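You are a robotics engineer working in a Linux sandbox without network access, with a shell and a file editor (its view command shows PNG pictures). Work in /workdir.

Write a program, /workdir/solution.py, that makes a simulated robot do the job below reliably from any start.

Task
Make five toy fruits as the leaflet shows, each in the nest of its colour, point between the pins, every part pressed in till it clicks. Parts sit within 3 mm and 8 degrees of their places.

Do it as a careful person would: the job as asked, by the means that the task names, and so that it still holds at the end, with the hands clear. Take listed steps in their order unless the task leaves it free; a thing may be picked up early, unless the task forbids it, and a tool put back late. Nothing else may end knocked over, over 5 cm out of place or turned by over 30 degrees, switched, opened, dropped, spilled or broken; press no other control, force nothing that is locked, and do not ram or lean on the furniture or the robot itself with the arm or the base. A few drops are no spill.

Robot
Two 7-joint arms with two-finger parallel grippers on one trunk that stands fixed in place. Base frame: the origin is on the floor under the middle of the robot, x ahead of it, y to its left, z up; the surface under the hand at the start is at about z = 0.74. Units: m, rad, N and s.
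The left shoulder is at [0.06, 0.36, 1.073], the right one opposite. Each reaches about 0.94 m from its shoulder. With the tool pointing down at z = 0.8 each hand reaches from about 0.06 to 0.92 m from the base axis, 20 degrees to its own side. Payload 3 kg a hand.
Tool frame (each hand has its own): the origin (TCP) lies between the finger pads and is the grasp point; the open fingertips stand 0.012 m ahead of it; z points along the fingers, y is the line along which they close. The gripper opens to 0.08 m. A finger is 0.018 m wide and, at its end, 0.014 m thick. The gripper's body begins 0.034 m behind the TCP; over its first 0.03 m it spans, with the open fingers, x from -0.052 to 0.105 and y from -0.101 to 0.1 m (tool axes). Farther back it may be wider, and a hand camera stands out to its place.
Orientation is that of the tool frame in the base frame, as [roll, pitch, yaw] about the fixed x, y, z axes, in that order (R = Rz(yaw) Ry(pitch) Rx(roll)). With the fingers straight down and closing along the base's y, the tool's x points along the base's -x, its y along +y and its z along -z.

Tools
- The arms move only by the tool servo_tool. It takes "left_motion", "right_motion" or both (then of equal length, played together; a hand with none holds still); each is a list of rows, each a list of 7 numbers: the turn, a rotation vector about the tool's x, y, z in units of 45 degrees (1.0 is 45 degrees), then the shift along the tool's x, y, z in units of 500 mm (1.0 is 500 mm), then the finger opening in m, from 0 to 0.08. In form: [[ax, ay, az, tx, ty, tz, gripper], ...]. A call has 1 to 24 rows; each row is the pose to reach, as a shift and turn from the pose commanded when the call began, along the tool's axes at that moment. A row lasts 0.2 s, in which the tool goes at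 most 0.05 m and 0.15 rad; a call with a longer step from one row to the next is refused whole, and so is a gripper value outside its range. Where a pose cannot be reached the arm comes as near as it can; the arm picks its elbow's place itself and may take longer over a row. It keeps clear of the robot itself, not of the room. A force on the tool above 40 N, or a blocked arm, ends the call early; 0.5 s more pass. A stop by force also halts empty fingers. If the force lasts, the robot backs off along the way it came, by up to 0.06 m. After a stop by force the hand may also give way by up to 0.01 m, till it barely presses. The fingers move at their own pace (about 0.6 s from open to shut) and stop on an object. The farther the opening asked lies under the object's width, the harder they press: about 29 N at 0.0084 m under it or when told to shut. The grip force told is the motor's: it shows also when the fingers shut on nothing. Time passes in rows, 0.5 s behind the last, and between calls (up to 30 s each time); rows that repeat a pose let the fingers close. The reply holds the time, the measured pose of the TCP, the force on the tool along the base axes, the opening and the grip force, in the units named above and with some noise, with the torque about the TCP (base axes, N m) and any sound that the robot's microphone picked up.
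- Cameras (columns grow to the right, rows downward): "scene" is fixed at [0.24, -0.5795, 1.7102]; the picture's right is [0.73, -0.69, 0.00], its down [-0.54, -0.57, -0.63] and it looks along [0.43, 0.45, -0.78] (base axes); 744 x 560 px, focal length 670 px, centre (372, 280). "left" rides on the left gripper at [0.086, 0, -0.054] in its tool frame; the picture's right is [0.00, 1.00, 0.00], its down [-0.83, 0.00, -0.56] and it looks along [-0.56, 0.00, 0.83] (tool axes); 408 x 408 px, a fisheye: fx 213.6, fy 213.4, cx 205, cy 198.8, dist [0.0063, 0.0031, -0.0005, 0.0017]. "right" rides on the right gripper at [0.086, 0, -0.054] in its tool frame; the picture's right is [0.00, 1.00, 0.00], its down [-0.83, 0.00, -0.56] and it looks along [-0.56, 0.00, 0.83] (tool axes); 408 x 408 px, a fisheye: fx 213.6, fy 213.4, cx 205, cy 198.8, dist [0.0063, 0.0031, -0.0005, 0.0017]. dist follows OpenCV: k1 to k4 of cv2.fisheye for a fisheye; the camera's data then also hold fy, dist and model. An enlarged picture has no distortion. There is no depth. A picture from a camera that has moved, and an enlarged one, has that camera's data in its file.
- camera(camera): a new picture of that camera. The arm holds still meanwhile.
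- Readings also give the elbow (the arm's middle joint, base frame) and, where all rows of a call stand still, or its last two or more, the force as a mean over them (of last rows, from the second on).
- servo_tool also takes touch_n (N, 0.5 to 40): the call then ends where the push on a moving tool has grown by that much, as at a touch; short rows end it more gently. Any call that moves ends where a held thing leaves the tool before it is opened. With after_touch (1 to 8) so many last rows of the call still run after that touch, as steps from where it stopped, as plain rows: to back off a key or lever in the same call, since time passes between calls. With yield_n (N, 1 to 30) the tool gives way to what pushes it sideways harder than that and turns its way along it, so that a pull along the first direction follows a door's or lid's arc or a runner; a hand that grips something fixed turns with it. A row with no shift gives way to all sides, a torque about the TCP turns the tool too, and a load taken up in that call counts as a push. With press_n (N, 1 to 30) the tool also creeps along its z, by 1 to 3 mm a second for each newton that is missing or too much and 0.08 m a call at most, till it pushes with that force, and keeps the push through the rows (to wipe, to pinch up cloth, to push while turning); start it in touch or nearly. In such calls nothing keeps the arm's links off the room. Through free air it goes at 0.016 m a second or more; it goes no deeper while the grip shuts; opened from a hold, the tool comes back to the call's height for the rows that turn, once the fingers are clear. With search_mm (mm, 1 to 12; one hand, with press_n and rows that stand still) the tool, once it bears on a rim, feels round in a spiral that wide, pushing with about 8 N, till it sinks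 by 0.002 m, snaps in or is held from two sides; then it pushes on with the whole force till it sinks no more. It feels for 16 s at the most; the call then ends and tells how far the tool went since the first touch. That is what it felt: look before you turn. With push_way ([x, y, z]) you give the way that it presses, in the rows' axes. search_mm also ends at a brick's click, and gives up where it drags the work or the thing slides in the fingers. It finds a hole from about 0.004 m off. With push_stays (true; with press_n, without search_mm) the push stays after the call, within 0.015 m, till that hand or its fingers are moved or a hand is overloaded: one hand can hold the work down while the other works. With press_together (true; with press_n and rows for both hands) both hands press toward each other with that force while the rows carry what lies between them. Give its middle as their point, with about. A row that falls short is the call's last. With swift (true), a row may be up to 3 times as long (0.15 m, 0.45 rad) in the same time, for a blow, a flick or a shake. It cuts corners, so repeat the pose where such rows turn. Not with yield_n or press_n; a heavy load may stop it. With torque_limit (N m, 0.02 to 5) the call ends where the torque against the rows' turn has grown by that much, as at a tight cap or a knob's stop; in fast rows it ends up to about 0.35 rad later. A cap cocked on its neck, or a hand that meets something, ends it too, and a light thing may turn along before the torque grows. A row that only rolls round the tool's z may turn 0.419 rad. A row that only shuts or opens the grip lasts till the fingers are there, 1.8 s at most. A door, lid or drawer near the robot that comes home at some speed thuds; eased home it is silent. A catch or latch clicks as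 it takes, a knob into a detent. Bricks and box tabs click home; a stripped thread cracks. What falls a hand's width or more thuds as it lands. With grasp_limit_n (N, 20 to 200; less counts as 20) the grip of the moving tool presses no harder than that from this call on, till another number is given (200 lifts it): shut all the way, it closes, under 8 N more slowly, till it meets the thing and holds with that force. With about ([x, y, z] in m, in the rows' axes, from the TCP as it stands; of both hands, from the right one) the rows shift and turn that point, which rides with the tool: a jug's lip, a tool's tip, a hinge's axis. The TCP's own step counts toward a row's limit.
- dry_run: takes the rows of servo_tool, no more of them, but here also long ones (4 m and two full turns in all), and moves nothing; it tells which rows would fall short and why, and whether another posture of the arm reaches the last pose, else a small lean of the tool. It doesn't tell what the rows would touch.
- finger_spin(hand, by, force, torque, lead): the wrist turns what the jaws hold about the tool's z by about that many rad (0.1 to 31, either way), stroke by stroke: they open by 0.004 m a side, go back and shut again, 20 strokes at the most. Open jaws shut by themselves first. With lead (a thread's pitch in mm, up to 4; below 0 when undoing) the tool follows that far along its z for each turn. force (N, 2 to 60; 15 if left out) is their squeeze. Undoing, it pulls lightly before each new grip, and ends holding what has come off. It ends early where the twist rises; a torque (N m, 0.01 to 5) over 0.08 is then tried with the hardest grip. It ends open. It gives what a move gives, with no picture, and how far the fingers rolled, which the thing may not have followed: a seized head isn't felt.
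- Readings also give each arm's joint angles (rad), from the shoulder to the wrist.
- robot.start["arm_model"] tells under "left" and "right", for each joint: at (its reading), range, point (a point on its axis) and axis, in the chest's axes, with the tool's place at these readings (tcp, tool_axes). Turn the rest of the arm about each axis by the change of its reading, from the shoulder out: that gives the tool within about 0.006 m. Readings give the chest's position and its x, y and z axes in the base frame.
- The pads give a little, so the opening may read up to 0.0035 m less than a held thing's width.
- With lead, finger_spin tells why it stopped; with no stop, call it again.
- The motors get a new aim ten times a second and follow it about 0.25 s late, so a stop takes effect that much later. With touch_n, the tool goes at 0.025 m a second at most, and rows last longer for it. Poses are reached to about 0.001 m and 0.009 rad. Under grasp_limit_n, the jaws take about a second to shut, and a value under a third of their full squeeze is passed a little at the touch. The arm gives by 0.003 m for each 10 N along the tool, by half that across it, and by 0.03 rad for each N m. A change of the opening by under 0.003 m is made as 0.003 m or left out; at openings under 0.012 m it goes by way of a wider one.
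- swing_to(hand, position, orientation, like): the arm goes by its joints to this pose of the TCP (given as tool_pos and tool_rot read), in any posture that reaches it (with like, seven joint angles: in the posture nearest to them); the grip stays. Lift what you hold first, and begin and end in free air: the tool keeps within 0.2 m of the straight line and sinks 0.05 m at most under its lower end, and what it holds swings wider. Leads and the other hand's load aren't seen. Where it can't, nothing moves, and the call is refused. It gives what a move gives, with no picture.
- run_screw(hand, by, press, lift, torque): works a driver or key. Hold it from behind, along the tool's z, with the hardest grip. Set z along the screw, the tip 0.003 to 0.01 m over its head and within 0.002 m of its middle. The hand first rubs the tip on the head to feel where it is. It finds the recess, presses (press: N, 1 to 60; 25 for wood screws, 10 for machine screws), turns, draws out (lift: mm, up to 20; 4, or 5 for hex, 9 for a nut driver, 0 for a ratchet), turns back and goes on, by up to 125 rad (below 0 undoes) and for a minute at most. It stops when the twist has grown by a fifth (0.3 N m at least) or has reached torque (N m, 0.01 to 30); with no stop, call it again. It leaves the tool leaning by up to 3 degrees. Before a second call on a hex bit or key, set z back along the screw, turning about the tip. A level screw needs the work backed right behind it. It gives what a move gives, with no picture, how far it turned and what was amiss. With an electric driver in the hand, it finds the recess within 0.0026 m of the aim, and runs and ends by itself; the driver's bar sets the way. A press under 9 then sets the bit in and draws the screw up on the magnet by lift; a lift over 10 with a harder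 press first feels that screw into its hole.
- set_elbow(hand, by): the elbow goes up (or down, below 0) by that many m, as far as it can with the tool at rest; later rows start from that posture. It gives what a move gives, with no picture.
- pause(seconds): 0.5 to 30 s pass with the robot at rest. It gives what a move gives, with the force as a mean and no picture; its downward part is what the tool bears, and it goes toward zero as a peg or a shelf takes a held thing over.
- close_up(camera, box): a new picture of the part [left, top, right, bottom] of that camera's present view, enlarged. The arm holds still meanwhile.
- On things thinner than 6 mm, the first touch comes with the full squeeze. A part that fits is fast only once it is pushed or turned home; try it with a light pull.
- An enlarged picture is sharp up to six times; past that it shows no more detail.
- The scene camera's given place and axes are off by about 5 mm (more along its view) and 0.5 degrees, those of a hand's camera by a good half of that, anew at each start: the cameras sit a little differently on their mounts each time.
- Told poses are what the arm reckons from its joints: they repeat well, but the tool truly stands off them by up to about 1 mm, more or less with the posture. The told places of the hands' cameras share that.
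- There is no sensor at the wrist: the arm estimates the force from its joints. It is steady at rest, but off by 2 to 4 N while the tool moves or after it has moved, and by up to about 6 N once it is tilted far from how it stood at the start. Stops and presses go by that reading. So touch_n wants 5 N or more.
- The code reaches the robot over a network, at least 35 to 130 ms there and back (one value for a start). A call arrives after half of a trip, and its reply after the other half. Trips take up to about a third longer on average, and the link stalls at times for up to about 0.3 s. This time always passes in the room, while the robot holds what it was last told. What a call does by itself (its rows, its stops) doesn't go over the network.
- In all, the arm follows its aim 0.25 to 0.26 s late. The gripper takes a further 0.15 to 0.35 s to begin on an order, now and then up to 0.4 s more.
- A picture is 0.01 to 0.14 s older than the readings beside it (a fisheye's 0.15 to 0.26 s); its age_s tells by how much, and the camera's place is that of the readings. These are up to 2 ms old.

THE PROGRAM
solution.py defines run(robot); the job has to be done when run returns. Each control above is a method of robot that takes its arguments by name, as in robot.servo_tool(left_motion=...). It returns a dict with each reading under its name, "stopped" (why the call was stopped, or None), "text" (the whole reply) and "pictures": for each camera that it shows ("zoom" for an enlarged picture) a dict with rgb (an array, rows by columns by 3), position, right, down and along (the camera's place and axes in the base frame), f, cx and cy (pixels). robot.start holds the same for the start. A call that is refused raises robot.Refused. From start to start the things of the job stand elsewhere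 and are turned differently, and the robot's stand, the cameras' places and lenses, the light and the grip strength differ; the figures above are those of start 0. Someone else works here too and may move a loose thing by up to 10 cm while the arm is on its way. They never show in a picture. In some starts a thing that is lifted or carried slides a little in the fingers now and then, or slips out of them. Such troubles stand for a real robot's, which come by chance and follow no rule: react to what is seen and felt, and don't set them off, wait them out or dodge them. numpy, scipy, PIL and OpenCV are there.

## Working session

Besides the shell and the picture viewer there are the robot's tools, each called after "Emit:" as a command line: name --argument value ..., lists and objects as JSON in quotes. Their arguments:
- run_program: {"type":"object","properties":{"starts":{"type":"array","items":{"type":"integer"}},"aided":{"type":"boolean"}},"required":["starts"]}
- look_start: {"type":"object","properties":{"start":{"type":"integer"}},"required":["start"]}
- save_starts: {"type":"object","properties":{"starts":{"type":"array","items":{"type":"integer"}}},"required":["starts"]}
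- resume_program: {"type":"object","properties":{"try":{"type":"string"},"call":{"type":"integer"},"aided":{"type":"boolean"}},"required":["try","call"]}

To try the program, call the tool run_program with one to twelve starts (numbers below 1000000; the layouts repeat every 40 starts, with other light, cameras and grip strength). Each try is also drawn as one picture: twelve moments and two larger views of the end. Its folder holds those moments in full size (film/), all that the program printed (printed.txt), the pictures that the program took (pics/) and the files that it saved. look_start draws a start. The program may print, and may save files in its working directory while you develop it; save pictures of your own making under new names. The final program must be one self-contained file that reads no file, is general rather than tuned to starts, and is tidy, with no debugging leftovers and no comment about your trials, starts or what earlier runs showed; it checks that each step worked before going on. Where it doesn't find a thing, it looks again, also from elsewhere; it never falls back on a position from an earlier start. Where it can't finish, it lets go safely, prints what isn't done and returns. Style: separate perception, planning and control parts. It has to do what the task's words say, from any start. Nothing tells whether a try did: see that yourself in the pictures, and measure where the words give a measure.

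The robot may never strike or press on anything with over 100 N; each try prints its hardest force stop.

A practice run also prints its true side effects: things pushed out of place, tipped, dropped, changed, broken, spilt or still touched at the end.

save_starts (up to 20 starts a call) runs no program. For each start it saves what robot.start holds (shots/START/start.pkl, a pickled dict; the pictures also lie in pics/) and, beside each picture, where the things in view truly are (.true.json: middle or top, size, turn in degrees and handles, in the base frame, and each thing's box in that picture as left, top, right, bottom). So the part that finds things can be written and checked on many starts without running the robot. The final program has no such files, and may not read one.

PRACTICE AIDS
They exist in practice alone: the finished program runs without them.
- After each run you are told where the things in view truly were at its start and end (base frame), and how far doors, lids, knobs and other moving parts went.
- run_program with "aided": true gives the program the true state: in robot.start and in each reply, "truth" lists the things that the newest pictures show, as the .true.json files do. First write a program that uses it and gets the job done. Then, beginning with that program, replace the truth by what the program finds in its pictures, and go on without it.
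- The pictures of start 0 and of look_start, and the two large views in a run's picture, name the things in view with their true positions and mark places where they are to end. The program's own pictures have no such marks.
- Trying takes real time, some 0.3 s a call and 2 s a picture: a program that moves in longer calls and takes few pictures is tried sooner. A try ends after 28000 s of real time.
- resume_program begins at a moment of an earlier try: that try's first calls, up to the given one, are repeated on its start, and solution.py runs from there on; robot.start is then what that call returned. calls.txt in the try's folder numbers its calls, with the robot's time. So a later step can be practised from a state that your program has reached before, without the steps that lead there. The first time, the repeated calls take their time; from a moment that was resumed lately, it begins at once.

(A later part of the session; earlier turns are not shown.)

```bash
cd /workdir && cat src/p2*.py
```

```text
# ---------------------------------------------------------------------------------------
# Perception
# ---------------------------------------------------------------------------------------

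# Hue, its half range and the least saturation of each colour, after white balance.
COLOURS = {"red": (1.5, 12, 0.44), "orange": (23.5, 8.5, 0.45), "yellow": (51.5, 10.5, 0.45),
           "green": (82, 17, 0.36), "leaf": (130, 25, 0.28), "purple": (271, 24, 0.3)}
FRUIT_COLOURS = [colour for colour in COLOURS if colour != "leaf"]
FAIR_FIT, GOOD_FIT = 0.62, 0.78


def ramp(values, middle, width):
    return np.clip(0.5 + (values - middle) / width, 0, 1).astype(np.float32)


def sample(image, pixels):
    pixels = pixels.astype(np.float32)
    return cv2.remap(image, pixels[..., 0], pixels[..., 1], cv2.INTER_LINEAR)


def white_balance(rgb):
    """The tint of the palest things in a picture."""
    pixels = cv2.blur(rgb, (3, 3)).reshape(-1, 3).astype(np.float32)
    paleness = pixels.min(1)
    low, high = np.percentile(paleness, [88, 98])
    white = pixels[(paleness >= low) & (paleness <= high)].mean(0)
    return white / white.mean()


class View:
    """An enlarged picture with the pose of the camera that took it."""

    def __init__(self, picture, pose, white):
        self.pose = pose
        self.focal = picture["f"]
        self.centre = np.array([picture["cx"], picture["cy"]]) - 0.5
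        self.image = cv2.GaussianBlur(picture["rgb"].astype(np.float32), (0, 0), 0.7) / white
        self.size = np.array(self.image.shape[1::-1])
        self.hsv = cv2.cvtColor(cv2.GaussianBlur(self.image, (0, 0), 0.8) + 2, cv2.COLOR_RGB2HSV)
        self.blind = np.zeros(self.image.shape[:2], np.uint8)

    def without(self, clouds):
        """The same view, blind to what lies before or behind the hulls of some point clouds."""
        view = copy.copy(self)
        view.blind = self.blind.copy()
        for cloud in clouds:
            pixels = self.project(cloud[self.depth(cloud) > 0.02])
            if len(pixels):
                cv2.fillConvexPoly(view.blind, cv2.convexHull(np.rint(pixels).astype(np.int32)), 1)
        return view

    def project(self, points):
        local = transform(inverse(self.pose), points)
        return local[..., :2] / np.maximum(local[..., 2:], MM) * self.focal + self.centre

    def ray(self, pixel):
        """Direction through a pixel, of unit depth."""
        return self.pose[:3, :3] @ np.r_[(pixel - self.centre) / self.focal, 1]

    def depth(self, point):
        return (point - self.pose[:3, 3]) @ self.pose[:3, 2]

    def scale(self, point):
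        """Pixels per m at a point."""
        return self.focal / max(self.depth(point), 0.01)

    def shows(self, pixels, margin=6):
        column, row = np.moveaxis(np.clip(pixels, 0, self.size - 1).astype(int), -1, 0)
        inside = np.all((pixels > margin) & (pixels < self.size - margin), axis=-1)
        return inside & (self.blind[row, column] == 0)

    def likeness(self, colour):
        """How much each pixel is of a named colour, of any colour, or dark: 0 to 1."""
        hue, saturation, value = np.moveaxis(self.hsv, -1, 0)
        if colour == "dark":
            return ramp(-np.log(value + 10), -4.4, 1.3)
        if colour == "any":
            return ramp(saturation, 0.28, 0.25)
        middle, half_range, least = COLOURS[colour]
        off = np.abs((hue - middle + 180) % 360 - 180)
        return ramp(-off, -half_range, 6) * ramp(saturation, least, 0.3)


class Wire:
    """Straight edges, given in mm, with the thing to the left of each as it is seen."""

    def __init__(self, edges):
        start, end = np.moveaxis(np.array(edges, float) * MM, 1, 0)
        self.points = np.vstack([start + t * (end - start) for t in np.linspace(0.1, 0.9, 9)])
        self.tangents = np.tile(unit(end - start), (9, 1))

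    def outline(self, view, pose):
        ahead, here = (view.project(transform(pose, self.points + step * self.tangents))
                       for step in (0.1 * MM, 0))
        return self.points, unit(ahead - here) @ [[0, 1], [-1, 0]]


class Solid:
    """A dense cloud of surface points whose silhouette is matched with pictures."""

    def __init__(self, points):
        self.points = thin_out(points, 0.2 * MM)
        self.coarse = thin_out(points, 0.8 * MM)
        self.sparse = thin_out(points, 3.5 * MM)

    def outline(self, view, pose):
        """The points that lie on the silhouette, and its outward normals there."""
        pixels = view.project(transform(pose, self.points))
        cell = 0.35 * MM * view.scale(pose[:3, 3])
        corner = pixels.min(0) - 4 * cell
        cells = np.clip(np.rint((pixels - corner) / cell), 0, 600).astype(int)
        mask = fill(cells, cells.max(0) + 5)
        contour = max(cv2.findContours(mask, cv2.RETR_EXTERNAL, cv2.CHAIN_APPROX_NONE)[0], key=len)
        contour = contour[:, 0].astype(float)
        tangents = gaussian_filter1d(contour, 2.0, axis=0, order=1, mode="wrap")[::2]
        normals = unit(tangents) @ [[0, 1], [-1, 0]]
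        inner = cv2.erode(mask, np.ones((5, 5), np.uint8))
        outer = np.flatnonzero(inner[cells[:, 1], cells[:, 0]] == 0)
        nearest = cKDTree(pixels[outer]).query(corner + (contour[::2] + 2.5 * normals) * cell)[1]
        return self.points[outer[nearest]], normals


def fill(cells, size):
    """A mask of the given size that covers the cells and the gaps between them."""
    cells = cells[np.all((cells >= 0) & (cells < size), axis=1)]
    mask = np.zeros(size[::-1], np.uint8)
    mask[cells[:, 1], cells[:, 0]] = 1
    return cv2.morphologyEx(mask, cv2.MORPH_CLOSE, np.ones((3, 3), np.uint8))


SHAPES = {"back": Solid(shell_points(True)), "face": Solid(shell_points(False)),
          "sprig": Solid(sprig_points())}


def find_edges(view, likeness, pixels, normals, span):
    """Distance along each normal to the edge where the colour ends, and whether one is there."""
    steps = np.arange(-span - 16, span + 6.01, 0.5)
    lines = pixels[:, None] + normals[:, None] * steps[:, None]
    contrast = np.linalg.norm(gaussian_filter1d(sample(view.image, lines), 1.5, 1, 1), axis=2)
    colour = sample(likeness, lines)
    fading = np.maximum(-gaussian_filter1d(colour, 5, 1, 1), 0)
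    # Sheen makes the colour fade a little before the true edge.
    faded = lfilter([0.07], [1, -0.93], fading) * (1 - gaussian_filter1d(colour, 3, 1))
    fading = np.maximum(fading, faded)
    peak = (contrast * fading)[:, 32:-12].argmax(1) + 32
    rows = np.arange(len(pixels))
    around = np.arange(-1, 2)
    for _ in range(4):
        climb = contrast[rows[:, None], peak[:, None] + around].argmax(1) - 1
        peak = peak + climb
    before, top, after = contrast[rows[:, None], peak[:, None] + around].T
    fine = np.clip(0.5 * (before - after) / np.minimum(before - 2 * top + after, -1e-6), -0.5, 0.5)
    return steps[peak] + 0.5 * fine, fading[rows, peak] > 0.004


@dataclass
class Fit:
    pose: np.ndarray
    quality: float      # share of the model's outline that lies on an edge of the picture


def fit_outline(views, shape, colour, guess, spread, search=2.5, visible=None):
    """Refine a pose until the shape's outline lies on the edges of the colour.

    spread says how far the pose may stray from the guess (mm and degrees, along the guess's
    own axes), search how far off the edges may lie at first (mm). visible picks the model
    points that nothing hides.
    """
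    likenesses = [view.likeness(colour) for view in views]
    change, stiffness = np.zeros(6), (0.3 / np.array(spread)) ** 2
    for reach in (search, search, search / 2, search / 2, 0.8, 0.5, 0.5):
        pose, matches, expected = guess @ twist(change), [], 0
        for view, likeness in zip(views, likenesses):
            points, normals = shape.outline(view, pose)
            pixels = view.project(transform(pose, points))
            per_mm = view.scale(transform(pose, points.mean(0))) * MM
            offsets, found = find_edges(view, likeness, pixels, normals, max(2.5, reach * per_mm))
            seen = view.shows(pixels) & (True if visible is None else visible(points))
            found &= seen
            expected += seen.sum()
            edges = pixels + normals * offsets[:, None]
            matches.append((view, points[found], normals[found] / max(per_mm, 4), edges[found]))

        def misfit(six):
            moved = guess @ twist(six)
            return np.concatenate([((view.project(transform(moved, points)) - edges) * normals).sum(1)
                                   for view, points, normals, edges in matches])

        misfits = misfit(change)
        slopes = np.stack([misfit(change + step) - misfits for step in 0.01 * np.eye(6)], 1) / 0.01
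        step = np.zeros(6)
        for width in np.geomspace(reach, max(0.12, reach / 5), 12):
            weighted = slopes.T / (1 + ((misfits + slopes @ step) / width) ** 2)
            step = -np.linalg.solve(weighted @ slopes + np.diag(stiffness),
                                    weighted @ misfits + stiffness * change)
        change = change + step
    return Fit(guess @ twist(change), np.sum(np.abs(misfit(change)) < 0.25) / max(expected, 40))


def best_cover(likeness, cell, view, shape, guess, within):
    """Slide a shape across a coarse picture; return how well it covers the colour at best, and where."""
    origin = view.project(guess[:3, 3])
    pixels = view.project(transform(guess, shape.coarse))
    inside = fill(np.rint((pixels - origin) / cell).astype(int) + 35, np.array([71, 71]))
    band = cv2.dilate(inside, np.ones((7, 7), np.uint8)) - inside
    inside = cv2.erode(inside, cv2.getStructuringElement(cv2.MORPH_CROSS, (3, 3)))
    kernel = inside / max(inside.sum(), 1) - 0.6 * band / max(band.sum(), 1)
    reach = int(within / MM)
    window = cv2.getRectSubPix(likeness, (71 + 2 * reach,) * 2, tuple((origin + 0.5) / cell + 0.5))
    _, score, _, place = cv2.minMaxLoc(cv2.matchTemplate(window, kernel.astype(np.float32), cv2.TM_CCORR))
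    return score, origin + (np.array(place) - reach) * cell


def rough_poses(views, shape, colour, guesses, within, count):
    """Move each guess to where it covers the colour best in all views; return the best few."""
    coarse = []
    for view in views:
        cell = MM * view.scale(guesses[0][:3, 3])
        likeness = np.where(view.blind, np.float32(0.5), view.likeness(colour))
        likeness = cv2.resize(likeness, None, fx=1 / cell, fy=1 / cell, interpolation=cv2.INTER_AREA)
        coarse.append((np.pad(likeness, 1), cell, view))
    ranked = []
    for guess in guesses:
        scores, pixels = zip(*(best_cover(*picture, shape, guess, within) for picture in coarse))
        place = crossing(views, pixels, guess[:3, 3])
        ranked.append((np.mean(scores), rigid(place, guess[:3, :3])))
    chosen = []
    for score, pose in sorted(ranked, key=lambda entry: -entry[0]):
        if score > 0.3 and len(chosen) < count and all(angle(pose, c) > 18 for c in chosen):
            chosen.append(pose)
    return chosen


def crossing(views, pixels, near):
    """Where the rays through a pixel of each view meet; on a single ray, the point nearest to near."""
    matrix, vector = 0.01 * np.eye(3), 0.01 * near
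    for view, pixel in zip(views, pixels):
        ray = unit(view.ray(pixel))
        across = np.eye(3) - np.outer(ray, ray)
        matrix, vector = matrix + across, vector + across @ view.pose[:3, 3]
    return np.linalg.solve(matrix, vector)


def find_part(views, kind, colour, guesses, within, spread=(8, 8, 8, 6, 6, 15), count=3):
    """The best fit of a part near any of the guesses; its quality is 0 if nothing is there."""
    best = Fit(guesses[0], 0.0)
    for _ in range(2):
        for pose in rough_poses(views, SHAPES[kind], colour, guesses, within, count):
            fit = fit_outline(views, SHAPES[kind], colour, pose, np.array(spread))
            best = max(best, fit, key=lambda f: f.quality)
        if not 0.3 < best.quality < 0.85:
            break
        guesses = [rigid(best.pose[:3, 3], guess[:3, :3]) for guess in guesses]
    return best


def find_tumbled(views, kind, colour, spot):
    """The best fit of a part that may lie in any way near a spot."""
    heights = np.linspace(-1, 1, 50)
    guesses = [rigid(spot) @ turn("z", 137.5 * index) @ turn("y", np.degrees(np.arccos(height)))
               @ turn("z", yaw) for index, height in enumerate(heights) for yaw in range(0, 360, 24)]
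    rough = rough_poses(views, SHAPES[kind], colour, guesses, 0.025, 10)
    if not rough:
        return Fit(rigid(spot), 0.0)
    guesses = [pose @ twist(np.r_[0, 0, 0, nudge]) for pose in rough for nudge in grid(*[[0, -10, 10]] * 3)]
    return find_part(views, kind, colour, guesses, 0.006, (8, 8, 8, 15, 15, 15), 6)


def find_held(view, kind, colour, guess):
    """The fit of a part in the fingers, taken as not having turned unless that fits clearly worse."""
    steady = find_part([view], kind, colour, [guess], 0.004, (1, 0.5, 1, 0.1, 0.1, 0.1))
    turned = find_part([view], kind, colour, around(guess, [-12, 0, 12], [-12, 0, 12]), 0.006,
                       (1, 0.5, 1, 5, 8, 8))
    return turned if turned.quality > steady.quality + 0.07 else steady


def looks_hollow(view, pose):
    """Whether a shell turns its inside, with the rib and posts, toward the camera."""
    per_mm = MM * view.scale(pose[:3, 3])
    steps = np.arange(-10, 10.1, 0.5)
    pixels = view.project(pose[:3, 3]) + grid(steps, steps).reshape(len(steps), -1, 2) * per_mm
    shade = np.log(cv2.GaussianBlur(view.hsv[..., 2], (0, 0), 0.3 * per_mm) + 10)
    return np.mean(np.hypot(*np.gradient(sample(shade, pixels)))) > 0.034


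def around(pose, pitches, yaws):
    """A pose and its neighbours, turned about its own y and z axes."""
    return [pose] + [pose @ turn("y", pitch) @ turn("z", yaw) for pitch in pitches for yaw in yaws]


def on_table(point):
    return (WORK_X[0] < point[0] < WORK_X[1] and WORK_Y[0] < point[1] < WORK_Y[1]
            and TABLE_Z - 0.01 < point[2] < TABLE_Z + 0.06)


def coloured_spots(view, colour):
    """Places just above the table where a picture shows a good patch of a colour."""
    per_m = view.focal * -view.ray(view.size / 2)[2] / (view.pose[2, 3] - PART_Z)
    mask = ((view.likeness(colour) > 0.6) & (view.blind == 0)).astype(np.uint8)
    mask = cv2.morphologyEx(mask, cv2.MORPH_OPEN, np.ones((3, 3), np.uint8))
    merged = cv2.dilate(mask, np.ones((int(10 * MM * per_m),) * 2, np.uint8))
    count, labels = cv2.connectedComponents(merged)
    spots = []
    for label in range(1, count):
        pixels = np.argwhere((labels == label) & (mask > 0))[:, ::-1]
        ray = view.ray(pixels.mean(0))
        if len(pixels) > (8 * MM * per_m) ** 2 and ray[2] < -0.3:
            spots.append(view.pose[:3, 3] + ray * (PART_Z - view.pose[2, 3]) / ray[2])
    return spots


def identify(view, colour, spot):
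    """Kind and fit of a part near a spot, taking it to lie level and the right way up."""
    kind = "sprig" if colour == "leaf" else "back" if looks_hollow(view, rigid(spot)) else "face"
    level = [rigid(spot) @ turn("z", yaw) for yaw in range(0, 360, 10)]
    return kind, find_part([view], kind, colour, level, 0.025)


def calibrate_mount(views, opening):
    """The camera's true pose on the hand, from pictures of both pads given in the tool's frame."""
    edges = np.array([[(6.65, 2, 11.72), (6.65, 7.5, 11.72)], [(9.15, 9.3, 10), (9.15, 9.3, -4)],
                      [(8, 7.92, -5.75), (-8, 7.92, -5.75)], [(-8.44, 6.5, -5.33), (-8.44, 1.5, -5.33)]])
    edges[..., 1] += opening / 2 / MM
    edges = np.vstack([edges[:, ::-1], edges * [1, -1, 1]]) * MM
    pads = Wire(transform(inverse(CAMERA_MOUNT), edges) / MM)
    fit = Fit(CAMERA_MOUNT, 0.0)
    for search in (8, 2):
        fit = fit_outline(views, pads, "dark", fit.pose, np.array([9, 9, 9, 0.4, 0.4, 0.4]), search)
    return Fit(CAMERA_MOUNT @ inverse(fit.pose) @ CAMERA_MOUNT, fit.quality)


LABEL_OFFSETS = [(2 - index) * NEST_PITCH for index in range(5)]
LABEL_CORNERS = np.array([(-4.5, -20, 0), (-4.5, 20, 0), (4.5, 20, 0), (4.5, -20, 0)])
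LABELS = Wire([(LABEL_CORNERS[[k, k - 1]] + [0, offset / MM, 0])
               for offset in LABEL_OFFSETS for k in range(4)])


def rough_jig(views):
    """Pose of the middle label: where five coloured bars stand in a row on a grey plate."""
    cell = 2 * MM
    xs, ys = np.arange(*WORK_X, cell), np.arange(*WORK_Y, cell)
    plane = grid(xs, ys, [LABEL_Z]).reshape(len(xs), len(ys), 3)
    total, weight = np.zeros((2, len(xs), len(ys)), np.float32)
    for view in views:
        pixels = view.project(plane)
        total += sample(view.likeness("any"), pixels) * view.shows(pixels)
        weight += view.shows(pixels)
    coloured = total / np.maximum(weight, 1)
    offsets = grid(np.arange(-40, 41), np.arange(-80, 81), [0]).reshape(81, 161, 3) * cell
    best = (-1, None)
    for yaw in range(-21, 22, 3):
        x, y, _ = np.moveaxis(transform(turn("z", -yaw), offsets), -1, 0)
        from_label = np.abs(y[..., None] - LABEL_OFFSETS).min(-1)
        bars = (np.abs(x) < 4 * MM) & (from_label < 19 * MM)
        plate = (np.abs(x - 10 * MM) < 14 * MM) & (from_label < 31 * MM) & ~bars
        score = cv2.filter2D(coloured, -1, (bars / bars.sum() - plate / plate.sum()).astype(np.float32))
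        place = plane[np.unravel_index(score.argmax(), score.shape)]
        best = max(best, (score.max(), rigid(place) @ turn("z", yaw)), key=lambda entry: entry[0])
    return best[1]


def fit_jig(view, guess, search):
    return fit_outline([view], LABELS, "any", guess, np.array([5, 5, 2, 0.05, 0.05, search / 3]), search)


def label_colours(view, jig):
    """The colour of each label, from left to right."""
    bar = grid(np.linspace(-2, 2, 3), np.linspace(-15, 15, 7), [0])[None] * MM
    return [max(FRUIT_COLOURS, key=lambda colour: sample(
        view.likeness(colour), view.project(transform(jig @ shift(y=offset), bar))).mean())
        for offset in LABEL_OFFSETS]


def find_leaflet(views):
    """Pose of the middle of the leaflet's foot: the leaning plane on which two pictures agree."""
    cell = 5 * MM
    heights, ys = np.arange(0.02, 0.2, cell), np.arange(-0.65, 0.5, cell)
    sheet = grid(heights, ys, [0]).reshape(len(heights), len(ys), 3)[..., ::-1]
    shades = [np.log(cv2.GaussianBlur(view.image.mean(-1), (0, 0), 1.5) + 10) for view in views]
    width = int(LEAFLET_SIZE[0] / cell)
    best = (-1, None)
    for foot, yaw in grid(np.arange(0.6, 1.15, cell), np.arange(-24, 25, 2)):
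        pose = shift(foot, 0, TABLE_Z) @ turn("z", yaw)
        points = transform(pose @ turn("y", LEAFLET_LEAN), sheet)
        slopes = []
        for view, shade in zip(views, shades):
            pixels = view.project(points)
            slope = np.gradient(sample(shade, pixels), axis=1) * view.shows(pixels)
            slopes.append(slope / np.sqrt(cv2.blur(slope ** 2, (5, 5)) + 1e-4))
        agreement = np.convolve((slopes[0] * slopes[1]).mean(0), np.ones(width) / width, "same")
        best = max(best, (agreement.max(), pose @ shift(y=ys[agreement.argmax()])),
                   key=lambda entry: entry[0])
    return Fit(best[1], best[0])
```

```bash
cd /workdir && cat src/p3*.py
```

```text
# ---------------------------------------------------------------------------------------
# Planning
# ---------------------------------------------------------------------------------------

KINDS = ("back", "sprig", "face")


@dataclass(eq=False)
class Part:
    kind: str
    colour: str
    pose: np.ndarray = None         # where it was last seen or left
    missing: bool = True            # has to be looked for
    stray: bool = False             # has to be looked at from several sides
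    hidden: bool = False            # lies as expected, though a single picture did not show that
    pressed: bool = False           # pressed in vain since it was last laid down
    seated: bool = False

    def __str__(self):
        return "sprig" if self.kind == "sprig" else f"{self.colour} {self.kind} shell"

    def cloud(self):
        return transform(self.pose, SHAPES[self.kind].sparse)


@dataclass(eq=False)
class Nest:
    colour: str
    offset: float
    parts: dict                     # those that have clicked home, by kind


class World:
    """What is known of the table and the things on it."""

    def __init__(self):
        self.jig = None
        self.leaflet = None
        self.nests = []
        self.holders = []           # kinds and poses of the parts as they were laid out
        self.parts = [Part(kind, colour) for colour in FRUIT_COLOURS for kind in ("back", "face")]
        self.parts += [Part("sprig", "leaf") for _ in FRUIT_COLOURS]

    def loose(self, colour):
        return [part for part in self.parts if part.colour == colour and not part.seated]

    def placed(self, without=()):
        """The parts whose places are known."""
        return [part for part in self.parts if not part.missing and part not in without]

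    def note_layout(self):
        """Remember where the holders stand, and order the parts from left to right."""
        self.holders = [(part.kind, part.pose) for part in self.placed()]
        self.parts.sort(key=lambda part: np.inf if part.missing else -part.pose[1, 3])

    def part_for(self, kind, nest):
        alike = [part for part in self.parts if part.kind == kind and part.colour in ("leaf", nest.colour)]
        return alike[self.nests.index(nest) if kind == "sprig" else 0]

    def label(self, nest):
        return self.jig @ shift(y=nest.offset)

    def seat(self, kind, nest):
        if kind == "back":
            return self.label(nest) @ NEST_FROM_LABEL
        return nest.parts["back"].pose @ SEAT_ON_BACK[kind]

    def floor(self, point):
        """Height of the table or of the jig's plate under a point."""
        x, y, _ = transform(inverse(self.jig), point)
        return LABEL_Z if -0.02 < x < 0.09 and abs(y) < 0.17 else TABLE_Z

    def lookalikes(self, colour, parts, margin):
        """Point clouds of what could be mistaken for a part of a colour: labels, prints, given parts."""
        clouds = [transform(self.label(nest), LABEL_CORNERS * MM)
                  for nest in self.nests if nest.colour == colour]
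        clouds += [part.cloud() for part in parts if part.colour == colour]
        clouds = [cloud + margin * unit(cloud - cloud.mean(0)) for cloud in clouds]
        if self.leaflet is not None:
            prints = LEAFLET_POINTS[LEAFLET_POINTS[:, 2] > 0.03]
            clouds.append(transform(self.leaflet @ turn("y", LEAFLET_LEAN), prints))
        return clouds

    def assign(self, colour, sightings):
        """Match what was seen of a colour with its loose parts; those that have moved are strays."""
        parts = self.loose(colour)
        costs = np.array([[0.08 * (part.kind != kind) - 0.01 * fit.quality
                           + (0.1 if part.pose is None else min(distance(part.pose, fit.pose), 0.1))
                           for kind, fit in sightings] for part in parts])
        matches = dict(zip(*linear_sum_assignment(costs.reshape(len(parts), len(sightings)))))
        for index, part in enumerate(parts):
            if index not in matches:
                part.missing = True
                continue
            kind, fit = sightings[matches[index]]
            pose = fit.pose if part.kind == kind else fit.pose @ turn("x", 180)
            if part.missing or distance(part.pose, pose) > 8 * MM or angle(part.pose, pose) > 20:
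                part.stray = part.pose is not None or part.kind != kind or fit.quality < GOOD_FIT
                part.pose, part.missing = pose, False

    def obstacles(self, without=()):
        """A point cloud of everything that the hand should not touch, the table apart."""
        clouds = [part.cloud() for part in self.placed(without)]
        clouds += [transform(pose, HOLDER_POINTS[kind]) for kind, pose in self.holders]
        if self.jig is not None:
            clouds.append(transform(self.jig, JIG_POINTS))
        if self.leaflet is not None:
            clouds.append(transform(self.leaflet @ turn("y", LEAFLET_LEAN), LEAFLET_POINTS))
        return np.vstack(clouds + [np.zeros((1, 3))])


def jig_points():
    ring = np.radians(np.arange(0, 360, 15))
    nest = np.vstack([np.c_[17 * np.cos(ring), 17 * np.sin(ring), np.full(len(ring), -9)],
                      grid([19.6], [-10.5, 10.5], [-2])]) * MM
    plate = grid(np.arange(-0.008, 0.08, 0.007), np.arange(-0.16, 0.161, 0.008), [0])
    return np.vstack([plate] + [transform(shift(y=offset) @ NEST_FROM_LABEL, nest)
                                for offset in LABEL_OFFSETS])


JIG_POINTS = jig_points()
HOLDER_POINTS = {"back": np.zeros((0, 3)), "face": grid([0], [0], [0, 0.006, 0.012]),
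                 "sprig": grid([-0.01, 0, 0.01], [-0.01, 0, 0.01], [-0.0035])}
LEAFLET_POINTS = grid([-0.005], np.linspace(-0.56, 0.56, 25) * LEAFLET_SIZE[0],
                      np.linspace(0, LEAFLET_SIZE[1], 16))


def hand_boxes(opening):
    """Fingers, body, camera and wrist as boxes (pose, half sizes) in the tool's frame."""
    boxes = [(shift(0, 0, -0.067), (0.030, 0.104, 0.036)),
             (shift(-0.038, 0, -0.075), (0.017, 0.025, 0.032)),
             (CAMERA_MOUNT @ shift(z=-0.014), (0.025, 0.025, 0.018)),
             (shift(0, 0, -0.2), (0.055, 0.055, 0.11))]
    for side in (-1, 1):
        boxes += [(shift(0, side * (opening / 2 + 0.007), 0.003), (0.0085, 0.007, 0.009)),
                  (shift(0, side * (opening / 2 + 0.011), -0.007) @ turn("x", side * 27)
                   @ shift(z=-0.012), (0.0105, 0.0045, 0.014))]
    return boxes


def clearance(tool, opening, obstacles):
    """The least gap between the hand and the obstacles or the table."""
    gaps = []
    for pose, half in hand_boxes(opening):
        pose = tool @ pose
        outside = np.abs(transform(inverse(pose), obstacles)) - half
        gaps.append(np.min(np.linalg.norm(np.maximum(outside, 0), axis=1)
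                           + np.minimum(outside.max(1), 0)))
        gaps.append(pose[2, 3] - np.abs(pose[2, :3]) @ half - TABLE_Z + 3 * MM)
    return min(gaps)


class Arm:
    """The reach of one arm and the range of its last joint, from the robot's own model."""

    def __init__(self, start, side):
        model = start["arm_model"][side]
        chest = rigid(start["chest position"], np.array(start["chest axes"]).T)
        joints = transform(chest, np.array(model["point"]))
        tool = chest @ rigid(model["tcp"], np.array(model["tool_axes"]).T)
        self.side = side
        self.shoulder = joints[1]
        self.length = np.linalg.norm(joints[3] - joints[1]) + np.linalg.norm(joints[5] - joints[3])
        wrist = transform(inverse(tool), joints[5])
        self.wrist_aside, self.wrist_back = np.hypot(*wrist[:2]), wrist[2]
        sense = np.sign(model["axis"][6][2])
        self.middle_yaw = (heading(tool @ HAND_DOWN) - self.bearing(tool)
                           + sense * np.degrees(np.mean(model["range"][6]) - model["at"][6]))
        self.yaw_range = np.degrees(np.ptp(model["range"][6])) / 2 - 10

    def bearing(self, tool):
        x, y, _ = tool[:3, 3] - self.shoulder
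        return np.degrees(np.arctan2(y, x))

    def easiest_yaw(self, tool):
        """The middle of the wrist's range; a tool that lies nearly level is turned by the forearm."""
        return self.bearing(tool) + self.middle_yaw if tool_lean(tool) < 65 else 0

    def yaw(self, tool):
        """The tool's turn about the vertical, unwound the way the wrist has to make it."""
        x, y, z, w = Rotation.from_matrix((tool @ HAND_DOWN)[:3, :3]).as_quat()
        middle = self.easiest_yaw(tool)
        return middle + (np.degrees(2 * np.arctan2(z, w)) - middle + 180) % 360 - 180

    def reserve(self, tool):
        """How much farther the arm could stretch; below 0 if it cannot take the pose."""
        if abs(self.yaw(tool) - self.easiest_yaw(tool)) > self.yaw_range:
            return -1.0
        x, y, z = transform(inverse(tool), self.shoulder)
        return self.length - np.hypot(np.hypot(x, y) - self.wrist_aside, z - self.wrist_back)

    def between(self, start, end):
        """Poses from start to end, a row apart, easing in and out."""
        yaws = self.yaw(start), self.yaw(end)
        first, last = (turn("z", -yaw) @ pose for yaw, pose in zip(yaws, (start, end)))
        swing = rotation_vector(inverse(first) @ last)
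        rows = max(distance(start, end) / 0.03, (abs(yaws[1] - yaws[0]) + np.linalg.norm(swing)) / 5.4)
        shares = np.linspace(0, 1, int(rows) + 2)[1:]
        return [rigid(start[:3, 3] + s * (end - start)[:3, 3],
                      (turn("z", yaws[0] + s * (yaws[1] - yaws[0])) @ first
                       @ twist(np.r_[0, 0, 0, s * swing]))[:3, :3])
                for s in shares ** 2 * (3 - 2 * shares)]


TRAVEL_Z = TABLE_Z + 0.09
LOOK_DISTANCE = 0.058


def look_pose(tool, point):
    """The tool, turned as given, stood back so that its camera sees a point past the fingers."""
    return rigid(point, tool[:3, :3]) @ shift(z=-LOOK_DISTANCE)


def plan_looks(arm, point, obstacles):
    """Up to three poses that show a point from different sides, and how good a set they are."""
    bearing = arm.bearing(rigid(point))
    options = []
    for yaw, tilt in grid(np.arange(-140, 141, 20), [0, 15, 30, 45]):
        tool = turn("z", bearing) @ turn("y", -tilt) @ turn("z", yaw) @ HAND_DOWN
        tool = look_pose(tool, point) @ shift(z=-0.015)
        sight = unit((tool @ CAMERA_MOUNT)[:3, 3] - point)
        if sight[2] > 0.5 and arm.reserve(tool) > 5 * MM and clearance(tool, 0.08, obstacles) > 0.012:
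            options.append((tool, sight, 0.002 * (tilt + 0.5 * abs(yaw))))
    best = (-np.inf, [])
    for chosen in itertools.combinations(options, min(3, len(options))):
        tools, sights, costs = zip(*chosen) if chosen else ((), (), ())
        apart = min((np.linalg.norm(a - b) for a, b in itertools.combinations(sights, 2)), default=-1)
        if min(apart, 0.7) - sum(costs) > best[0]:
            best = (min(apart, 0.7) - sum(costs), sorted(tools, key=arm.yaw))
    return best


def route(arm, start, end, opening, obstacles):
    """Corners of a way over the things on the table, drawn back from whatever is in the way."""
    if distance(start, end) < 0.02 and angle(start, end) < 15:
        return [end]
    best = (-np.inf, None)
    for back, extra in sorted(itertools.product((0, 0.05, 0.1, 0.2), (0, 0.03, 0.07)), key=sum):
        over = [shift(z=max(0, TRAVEL_Z + extra - pose[2, 3])) @ pose for pose in (start, end)]
        corners = [start, over[0], shift(-back) @ over[0], shift(-back) @ over[1], over[1], end]
        corners = [b for a, b in zip(corners, corners[1:]) if not np.allclose(a, b)]
        poses = [pose for a, b in zip([start] + corners, corners) for pose in arm.between(a, b)
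                 if min(distance(pose, start), distance(pose, end)) > 0.015
                 or min(angle(pose, start), angle(pose, end)) > 10]
        gap = min((min(clearance(pose, opening, obstacles), 3 * arm.reserve(pose) + 0.01)
                   for pose in poses), default=1)
        if gap > 0.012:
            return corners
        best = max(best, (gap, corners), key=lambda entry: entry[0])
    return best[1]


@dataclass(frozen=True, eq=False)
class Hold:
    """A way to grip a part: across its width, the pads bearing on a line through a point."""
    point: np.ndarray
    depth: float                    # where that line lies along the fingers, from the TCP
    width: float
    azimuths: tuple                 # turns about the part's z at which the pads still fit


SHELL_AZIMUTHS = (0, -12, 12, -22, 22, -42, 42)
DEEP_HOLD = Hold(shift(), 6.5 * MM, 2 * SHELL_RADIUS, SHELL_AZIMUTHS)
TIP_HOLD = Hold(shift(z=MM), 10 * MM, 2 * SHELL_RADIUS, SHELL_AZIMUTHS)
LEAF_HOLD = Hold(shift(-10 * MM, 0, 0.5 * MM), 4.3 * MM, 39.7 * MM, (0,))
ROOT_HOLD = Hold(shift(0.5 * MM, 0, 0.5 * MM), 4.3 * MM, 39 * MM, (0,))
FORK_HOLD = Hold(shift(0, 2 * MM), 4.3 * MM, 22 * MM, (-90,))
# The giver's hold and azimuth, and the taker's, whose fingers pass each other in a handover.
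HANDOVERS = {(DEEP_HOLD, 42): (DEEP_HOLD, -42), (DEEP_HOLD, -42): (DEEP_HOLD, 42),
             (LEAF_HOLD, 0): (FORK_HOLD, -90), (ROOT_HOLD, 0): (FORK_HOLD, -90),
             (FORK_HOLD, -90): (LEAF_HOLD, 0)}


@dataclass(frozen=True)
class Grasp:
    side: str
    hold: Hold
    azimuth: float
    pitch: float
    flipped: bool

    def tool(self, pose, floor=0.0):
        """The tool's pose on a part that lies at pose, with the fingertips clear of the floor."""
        tool = (pose @ turn("z", self.azimuth) @ self.hold.point @ turn("y", self.pitch)
                @ turn("z", 180 * self.flipped) @ HAND_DOWN @ shift(z=-self.hold.depth))
        tips = transform(tool, grid([-0.008, 0.008], [-0.03, 0.03], [FINGERTIP]))
        shallowest = FINGERTIP - 0.5 * MM - self.hold.depth
        return tool @ shift(z=-np.clip(floor + 0.7 * MM - tips[:, 2].min(), 0, shallowest))

    def resemblance(self, other):
        if self.hold is not other.hold or abs(self.azimuth - other.azimuth) > 15:
            return 0
        posture = (self.side, self.flipped) == (other.side, other.flipped)
        return 1 + (posture and abs(self.pitch - other.pitch) < 8)


@dataclass
class Transfer:
    grasp: Grasp
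    target: str                     # "seat", "table" or "other hand"
    goal: np.ndarray                # of the part
    cost: float


def reach_cost(arm, tool):
    reserve = arm.reserve(tool)
    return np.inf if reserve < 2 * MM else max(0, 0.02 - reserve) / MM * 2.5


def best_opening(tool, width, obstacles):
    """The opening that shares the room fairly between a part and its neighbours, and that room."""
    openings = width + np.array([9, 7, 5, 3.5]) * MM
    rooms = [min((opening - width) / 2, clearance(tool, opening, obstacles)) for opening in openings]
    return openings[np.argmax(rooms)], max(rooms)


def crowding_cost(tool, width, obstacles):
    gap = min(clearance(tool, width + 4 * MM, obstacles),
              clearance(tool @ shift(z=-LOOK_DISTANCE), 0.06, obstacles))
    return np.inf if gap < -4 * MM else max(0, 2.5 * MM - gap) / MM * 15


def free_place(world, part):
    """A place on the bare table in front of the jig."""
    others = [pose for _, pose in world.holders] + [other.pose for other in world.placed([part])]
    places = [world.jig @ shift(x, y) for x, y in grid([-0.1, -0.14, -0.18], np.linspace(-0.1, 0.2, 7))]
    return min(places, key=lambda place: abs(place[1, 3]) + 0.5 * distance(place, world.jig)
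               + 10 * max(0, 0.13 - min((distance(place, pose) for pose in others), default=1)))


def rest_poses(world, part):
    """Poses in which a part can lie on the bare table, either way up, with their costs."""
    place = free_place(world, part)
    rests = []
    for yaw, roll in grid(np.arange(-150, 181, 30), [0, 180]):
        pose = place @ turn("z", yaw) @ turn("x", roll)
        pose[2, 3] += TABLE_Z - transform(pose, SHAPES[part.kind].coarse)[:, 2].min()
        rests.append((abs(yaw) / 6 + roll, pose))
    return rests


def laying_cost(arm, tool):
    return reach_cost(arm, tool) + 0.2 * tool_lean(tool) if tool_lean(tool) < 55 else np.inf


def plan_rest(world, arm, part, grip):
    """The pose in which a held part is best laid on the table."""
    options = [(cost + laying_cost(arm, pose @ inverse(grip)), pose) for cost, pose in rest_poses(world, part)
               if clearance(pose @ inverse(grip), 0.05, np.zeros((1, 3))) > -5 * MM]
    upright_hand = rigid(free_place(world, part)[:3, 3], (HAND_DOWN @ grip)[:3, :3])
    return min(options + [(1000, upright_hand)], key=lambda entry: entry[0])[1]


def plan_handover(world, arms, part, grasp):
    """The other hand's grasp on a held part, from its far side, and the part's pose as they meet."""
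    side = next(side for side in arms if side != grasp.side)
    hold, azimuth = HANDOVERS[grasp.hold, grasp.azimuth]
    pitch = 0 if abs(grasp.pitch) > 90 else 180
    place = shift(free_place(world, part)[0, 3], 0, TABLE_Z + 0.15)
    facing = turn("x", pitch - 90 * np.sign(arms[side].shoulder[1]))
    options = []
    for roll, flipped in itertools.product(range(0, 360, 10), (False, True)):
        taker, meeting = Grasp(side, hold, azimuth, pitch, flipped), place @ facing @ turn("z", roll)
        cameras = [each.tool(meeting)[:3, 0] @ unit(np.array([-1, 0, 1])) for each in (grasp, taker)]
        options.append((min(cameras), taker, meeting))
    return max(options, key=lambda entry: entry[0])[1:]


def grasps(arms, part, floor):
    """Every grasp that comes at a part from above."""
    if part.kind == "sprig":
        holds = [ROOT_HOLD if (part.pose @ LEAF_HOLD.point)[2, 3] < floor + 0.012 else LEAF_HOLD]
    elif part.kind == "face":
        holds = [TIP_HOLD] if lean(part.pose) < 30 else [TIP_HOLD, DEEP_HOLD]
    else:
        holds = [DEEP_HOLD]
    for hold in holds:
        for azimuth, pitch in itertools.product(hold.azimuths, range(-180, 180, 5)):
            if lean(part.pose @ turn("z", azimuth) @ turn("y", pitch)) < 53:
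                for side, flipped in itertools.product(arms, (False, True)):
                    yield Grasp(side, hold, azimuth, pitch, flipped)


def picking_cost(arm, part, grasp, tool):
    cost = reach_cost(arm, tool) + 0.4 * tool_lean(tool) + 0.3 * abs(grasp.azimuth) + 60 * abs(tool[2, 1])
    if grasp.hold is ROOT_HOLD:
        # Flat leaves are caught by the pads' lower corners: the fingers point toward the stalk.
        cost += 200 * abs(tool[:2, 2] @ unit(part.pose[:2, 0]) - 0.31)
    return cost


def plan_transfer(world, arms, part, nest, active, failed):
    """The cheapest next move for a part: to its seat, to the table for a new grip, or to the other
    hand, which turns it over."""
    floor = world.floor(part.pose[:3, 3])
    seat = world.seat(part.kind, nest)
    rests = rest_poses(world, part)
    rested = distance(part.pose, rests[0][1]) < 0.04
    options = []
    for grasp in grasps(arms, part, floor):
        arm = arms[grasp.side]
        pick = grasp.tool(part.pose, floor)
        cost = (picking_cost(arm, part, grasp, pick) + 4 * (grasp.side != active)
                + 25 * sum(map(grasp.resemblance, failed)))
        if cost == np.inf:
            continue
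        from_part = inverse(part.pose) @ pick
        covers_back = part.kind == "face" and grasp.hold is DEEP_HOLD
        if abs(grasp.azimuth) < 25 and abs(grasp.pitch) <= 40 and not covers_back:
            tool = seat @ from_part
            seating = reach_cost(arm, tool) + 0.8 * tool_lean(tool) + 12 * grasp.flipped
            options.append((Transfer(grasp, "seat", seat, cost + seating), pick))
        if abs(grasp.pitch) >= 155 and (grasp.hold, grasp.azimuth) in HANDOVERS:
            options.append((Transfer(grasp, "other hand", None, cost + 120), pick))
        for rest_cost, pose in rests:
            if pose[2, :3] @ from_part[:3, 2] < -0.55:
                idle = rested and abs(lean(pose) - lean(part.pose)) < 20
                resting = rest_cost + laying_cost(arm, pose @ from_part) + (200 if idle else 45)
                options.append((Transfer(grasp, "table", pose, cost + resting), pick))

    beneath = list(nest.parts.values())
    at_pick = world.obstacles([part] + (beneath if lies_near(part, seat) else []))
    at_goal = world.obstacles([part] + beneath)
    best, least, crowding = None, np.inf, {}
    for option, pick in sorted(options, key=lambda entry: entry[0].cost):
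        if option.cost >= least:
            break
        width = option.grasp.hold.width
        if option.grasp not in crowding:
            crowding[option.grasp] = crowding_cost(pick, width, at_pick)
        option.cost += crowding[option.grasp]
        if option.cost < least and option.goal is not None:
            option.cost += crowding_cost(option.goal @ inverse(part.pose) @ pick, width, at_goal)
        if option.cost < least:
            best, least = option, option.cost
    return best


def agree(pose, other):
    return distance(pose, other) < 3 * MM and angle(pose, other) < 6


def lies_near(part, seat):
    return distance(part.pose, seat) < 6 * MM and angle(part.pose, seat) < 20


def lies_in_place(part, seat):
    """Whether a loose part lies on its seat so well that a push will take it home."""
    off = inverse(seat) @ part.pose
    x, y, z = off[:3, 3] / MM
    return np.hypot(x, y) < 2.2 and -2.5 < z < 4 and lean(off) < 7 and abs(heading(off)) < 4.2
```

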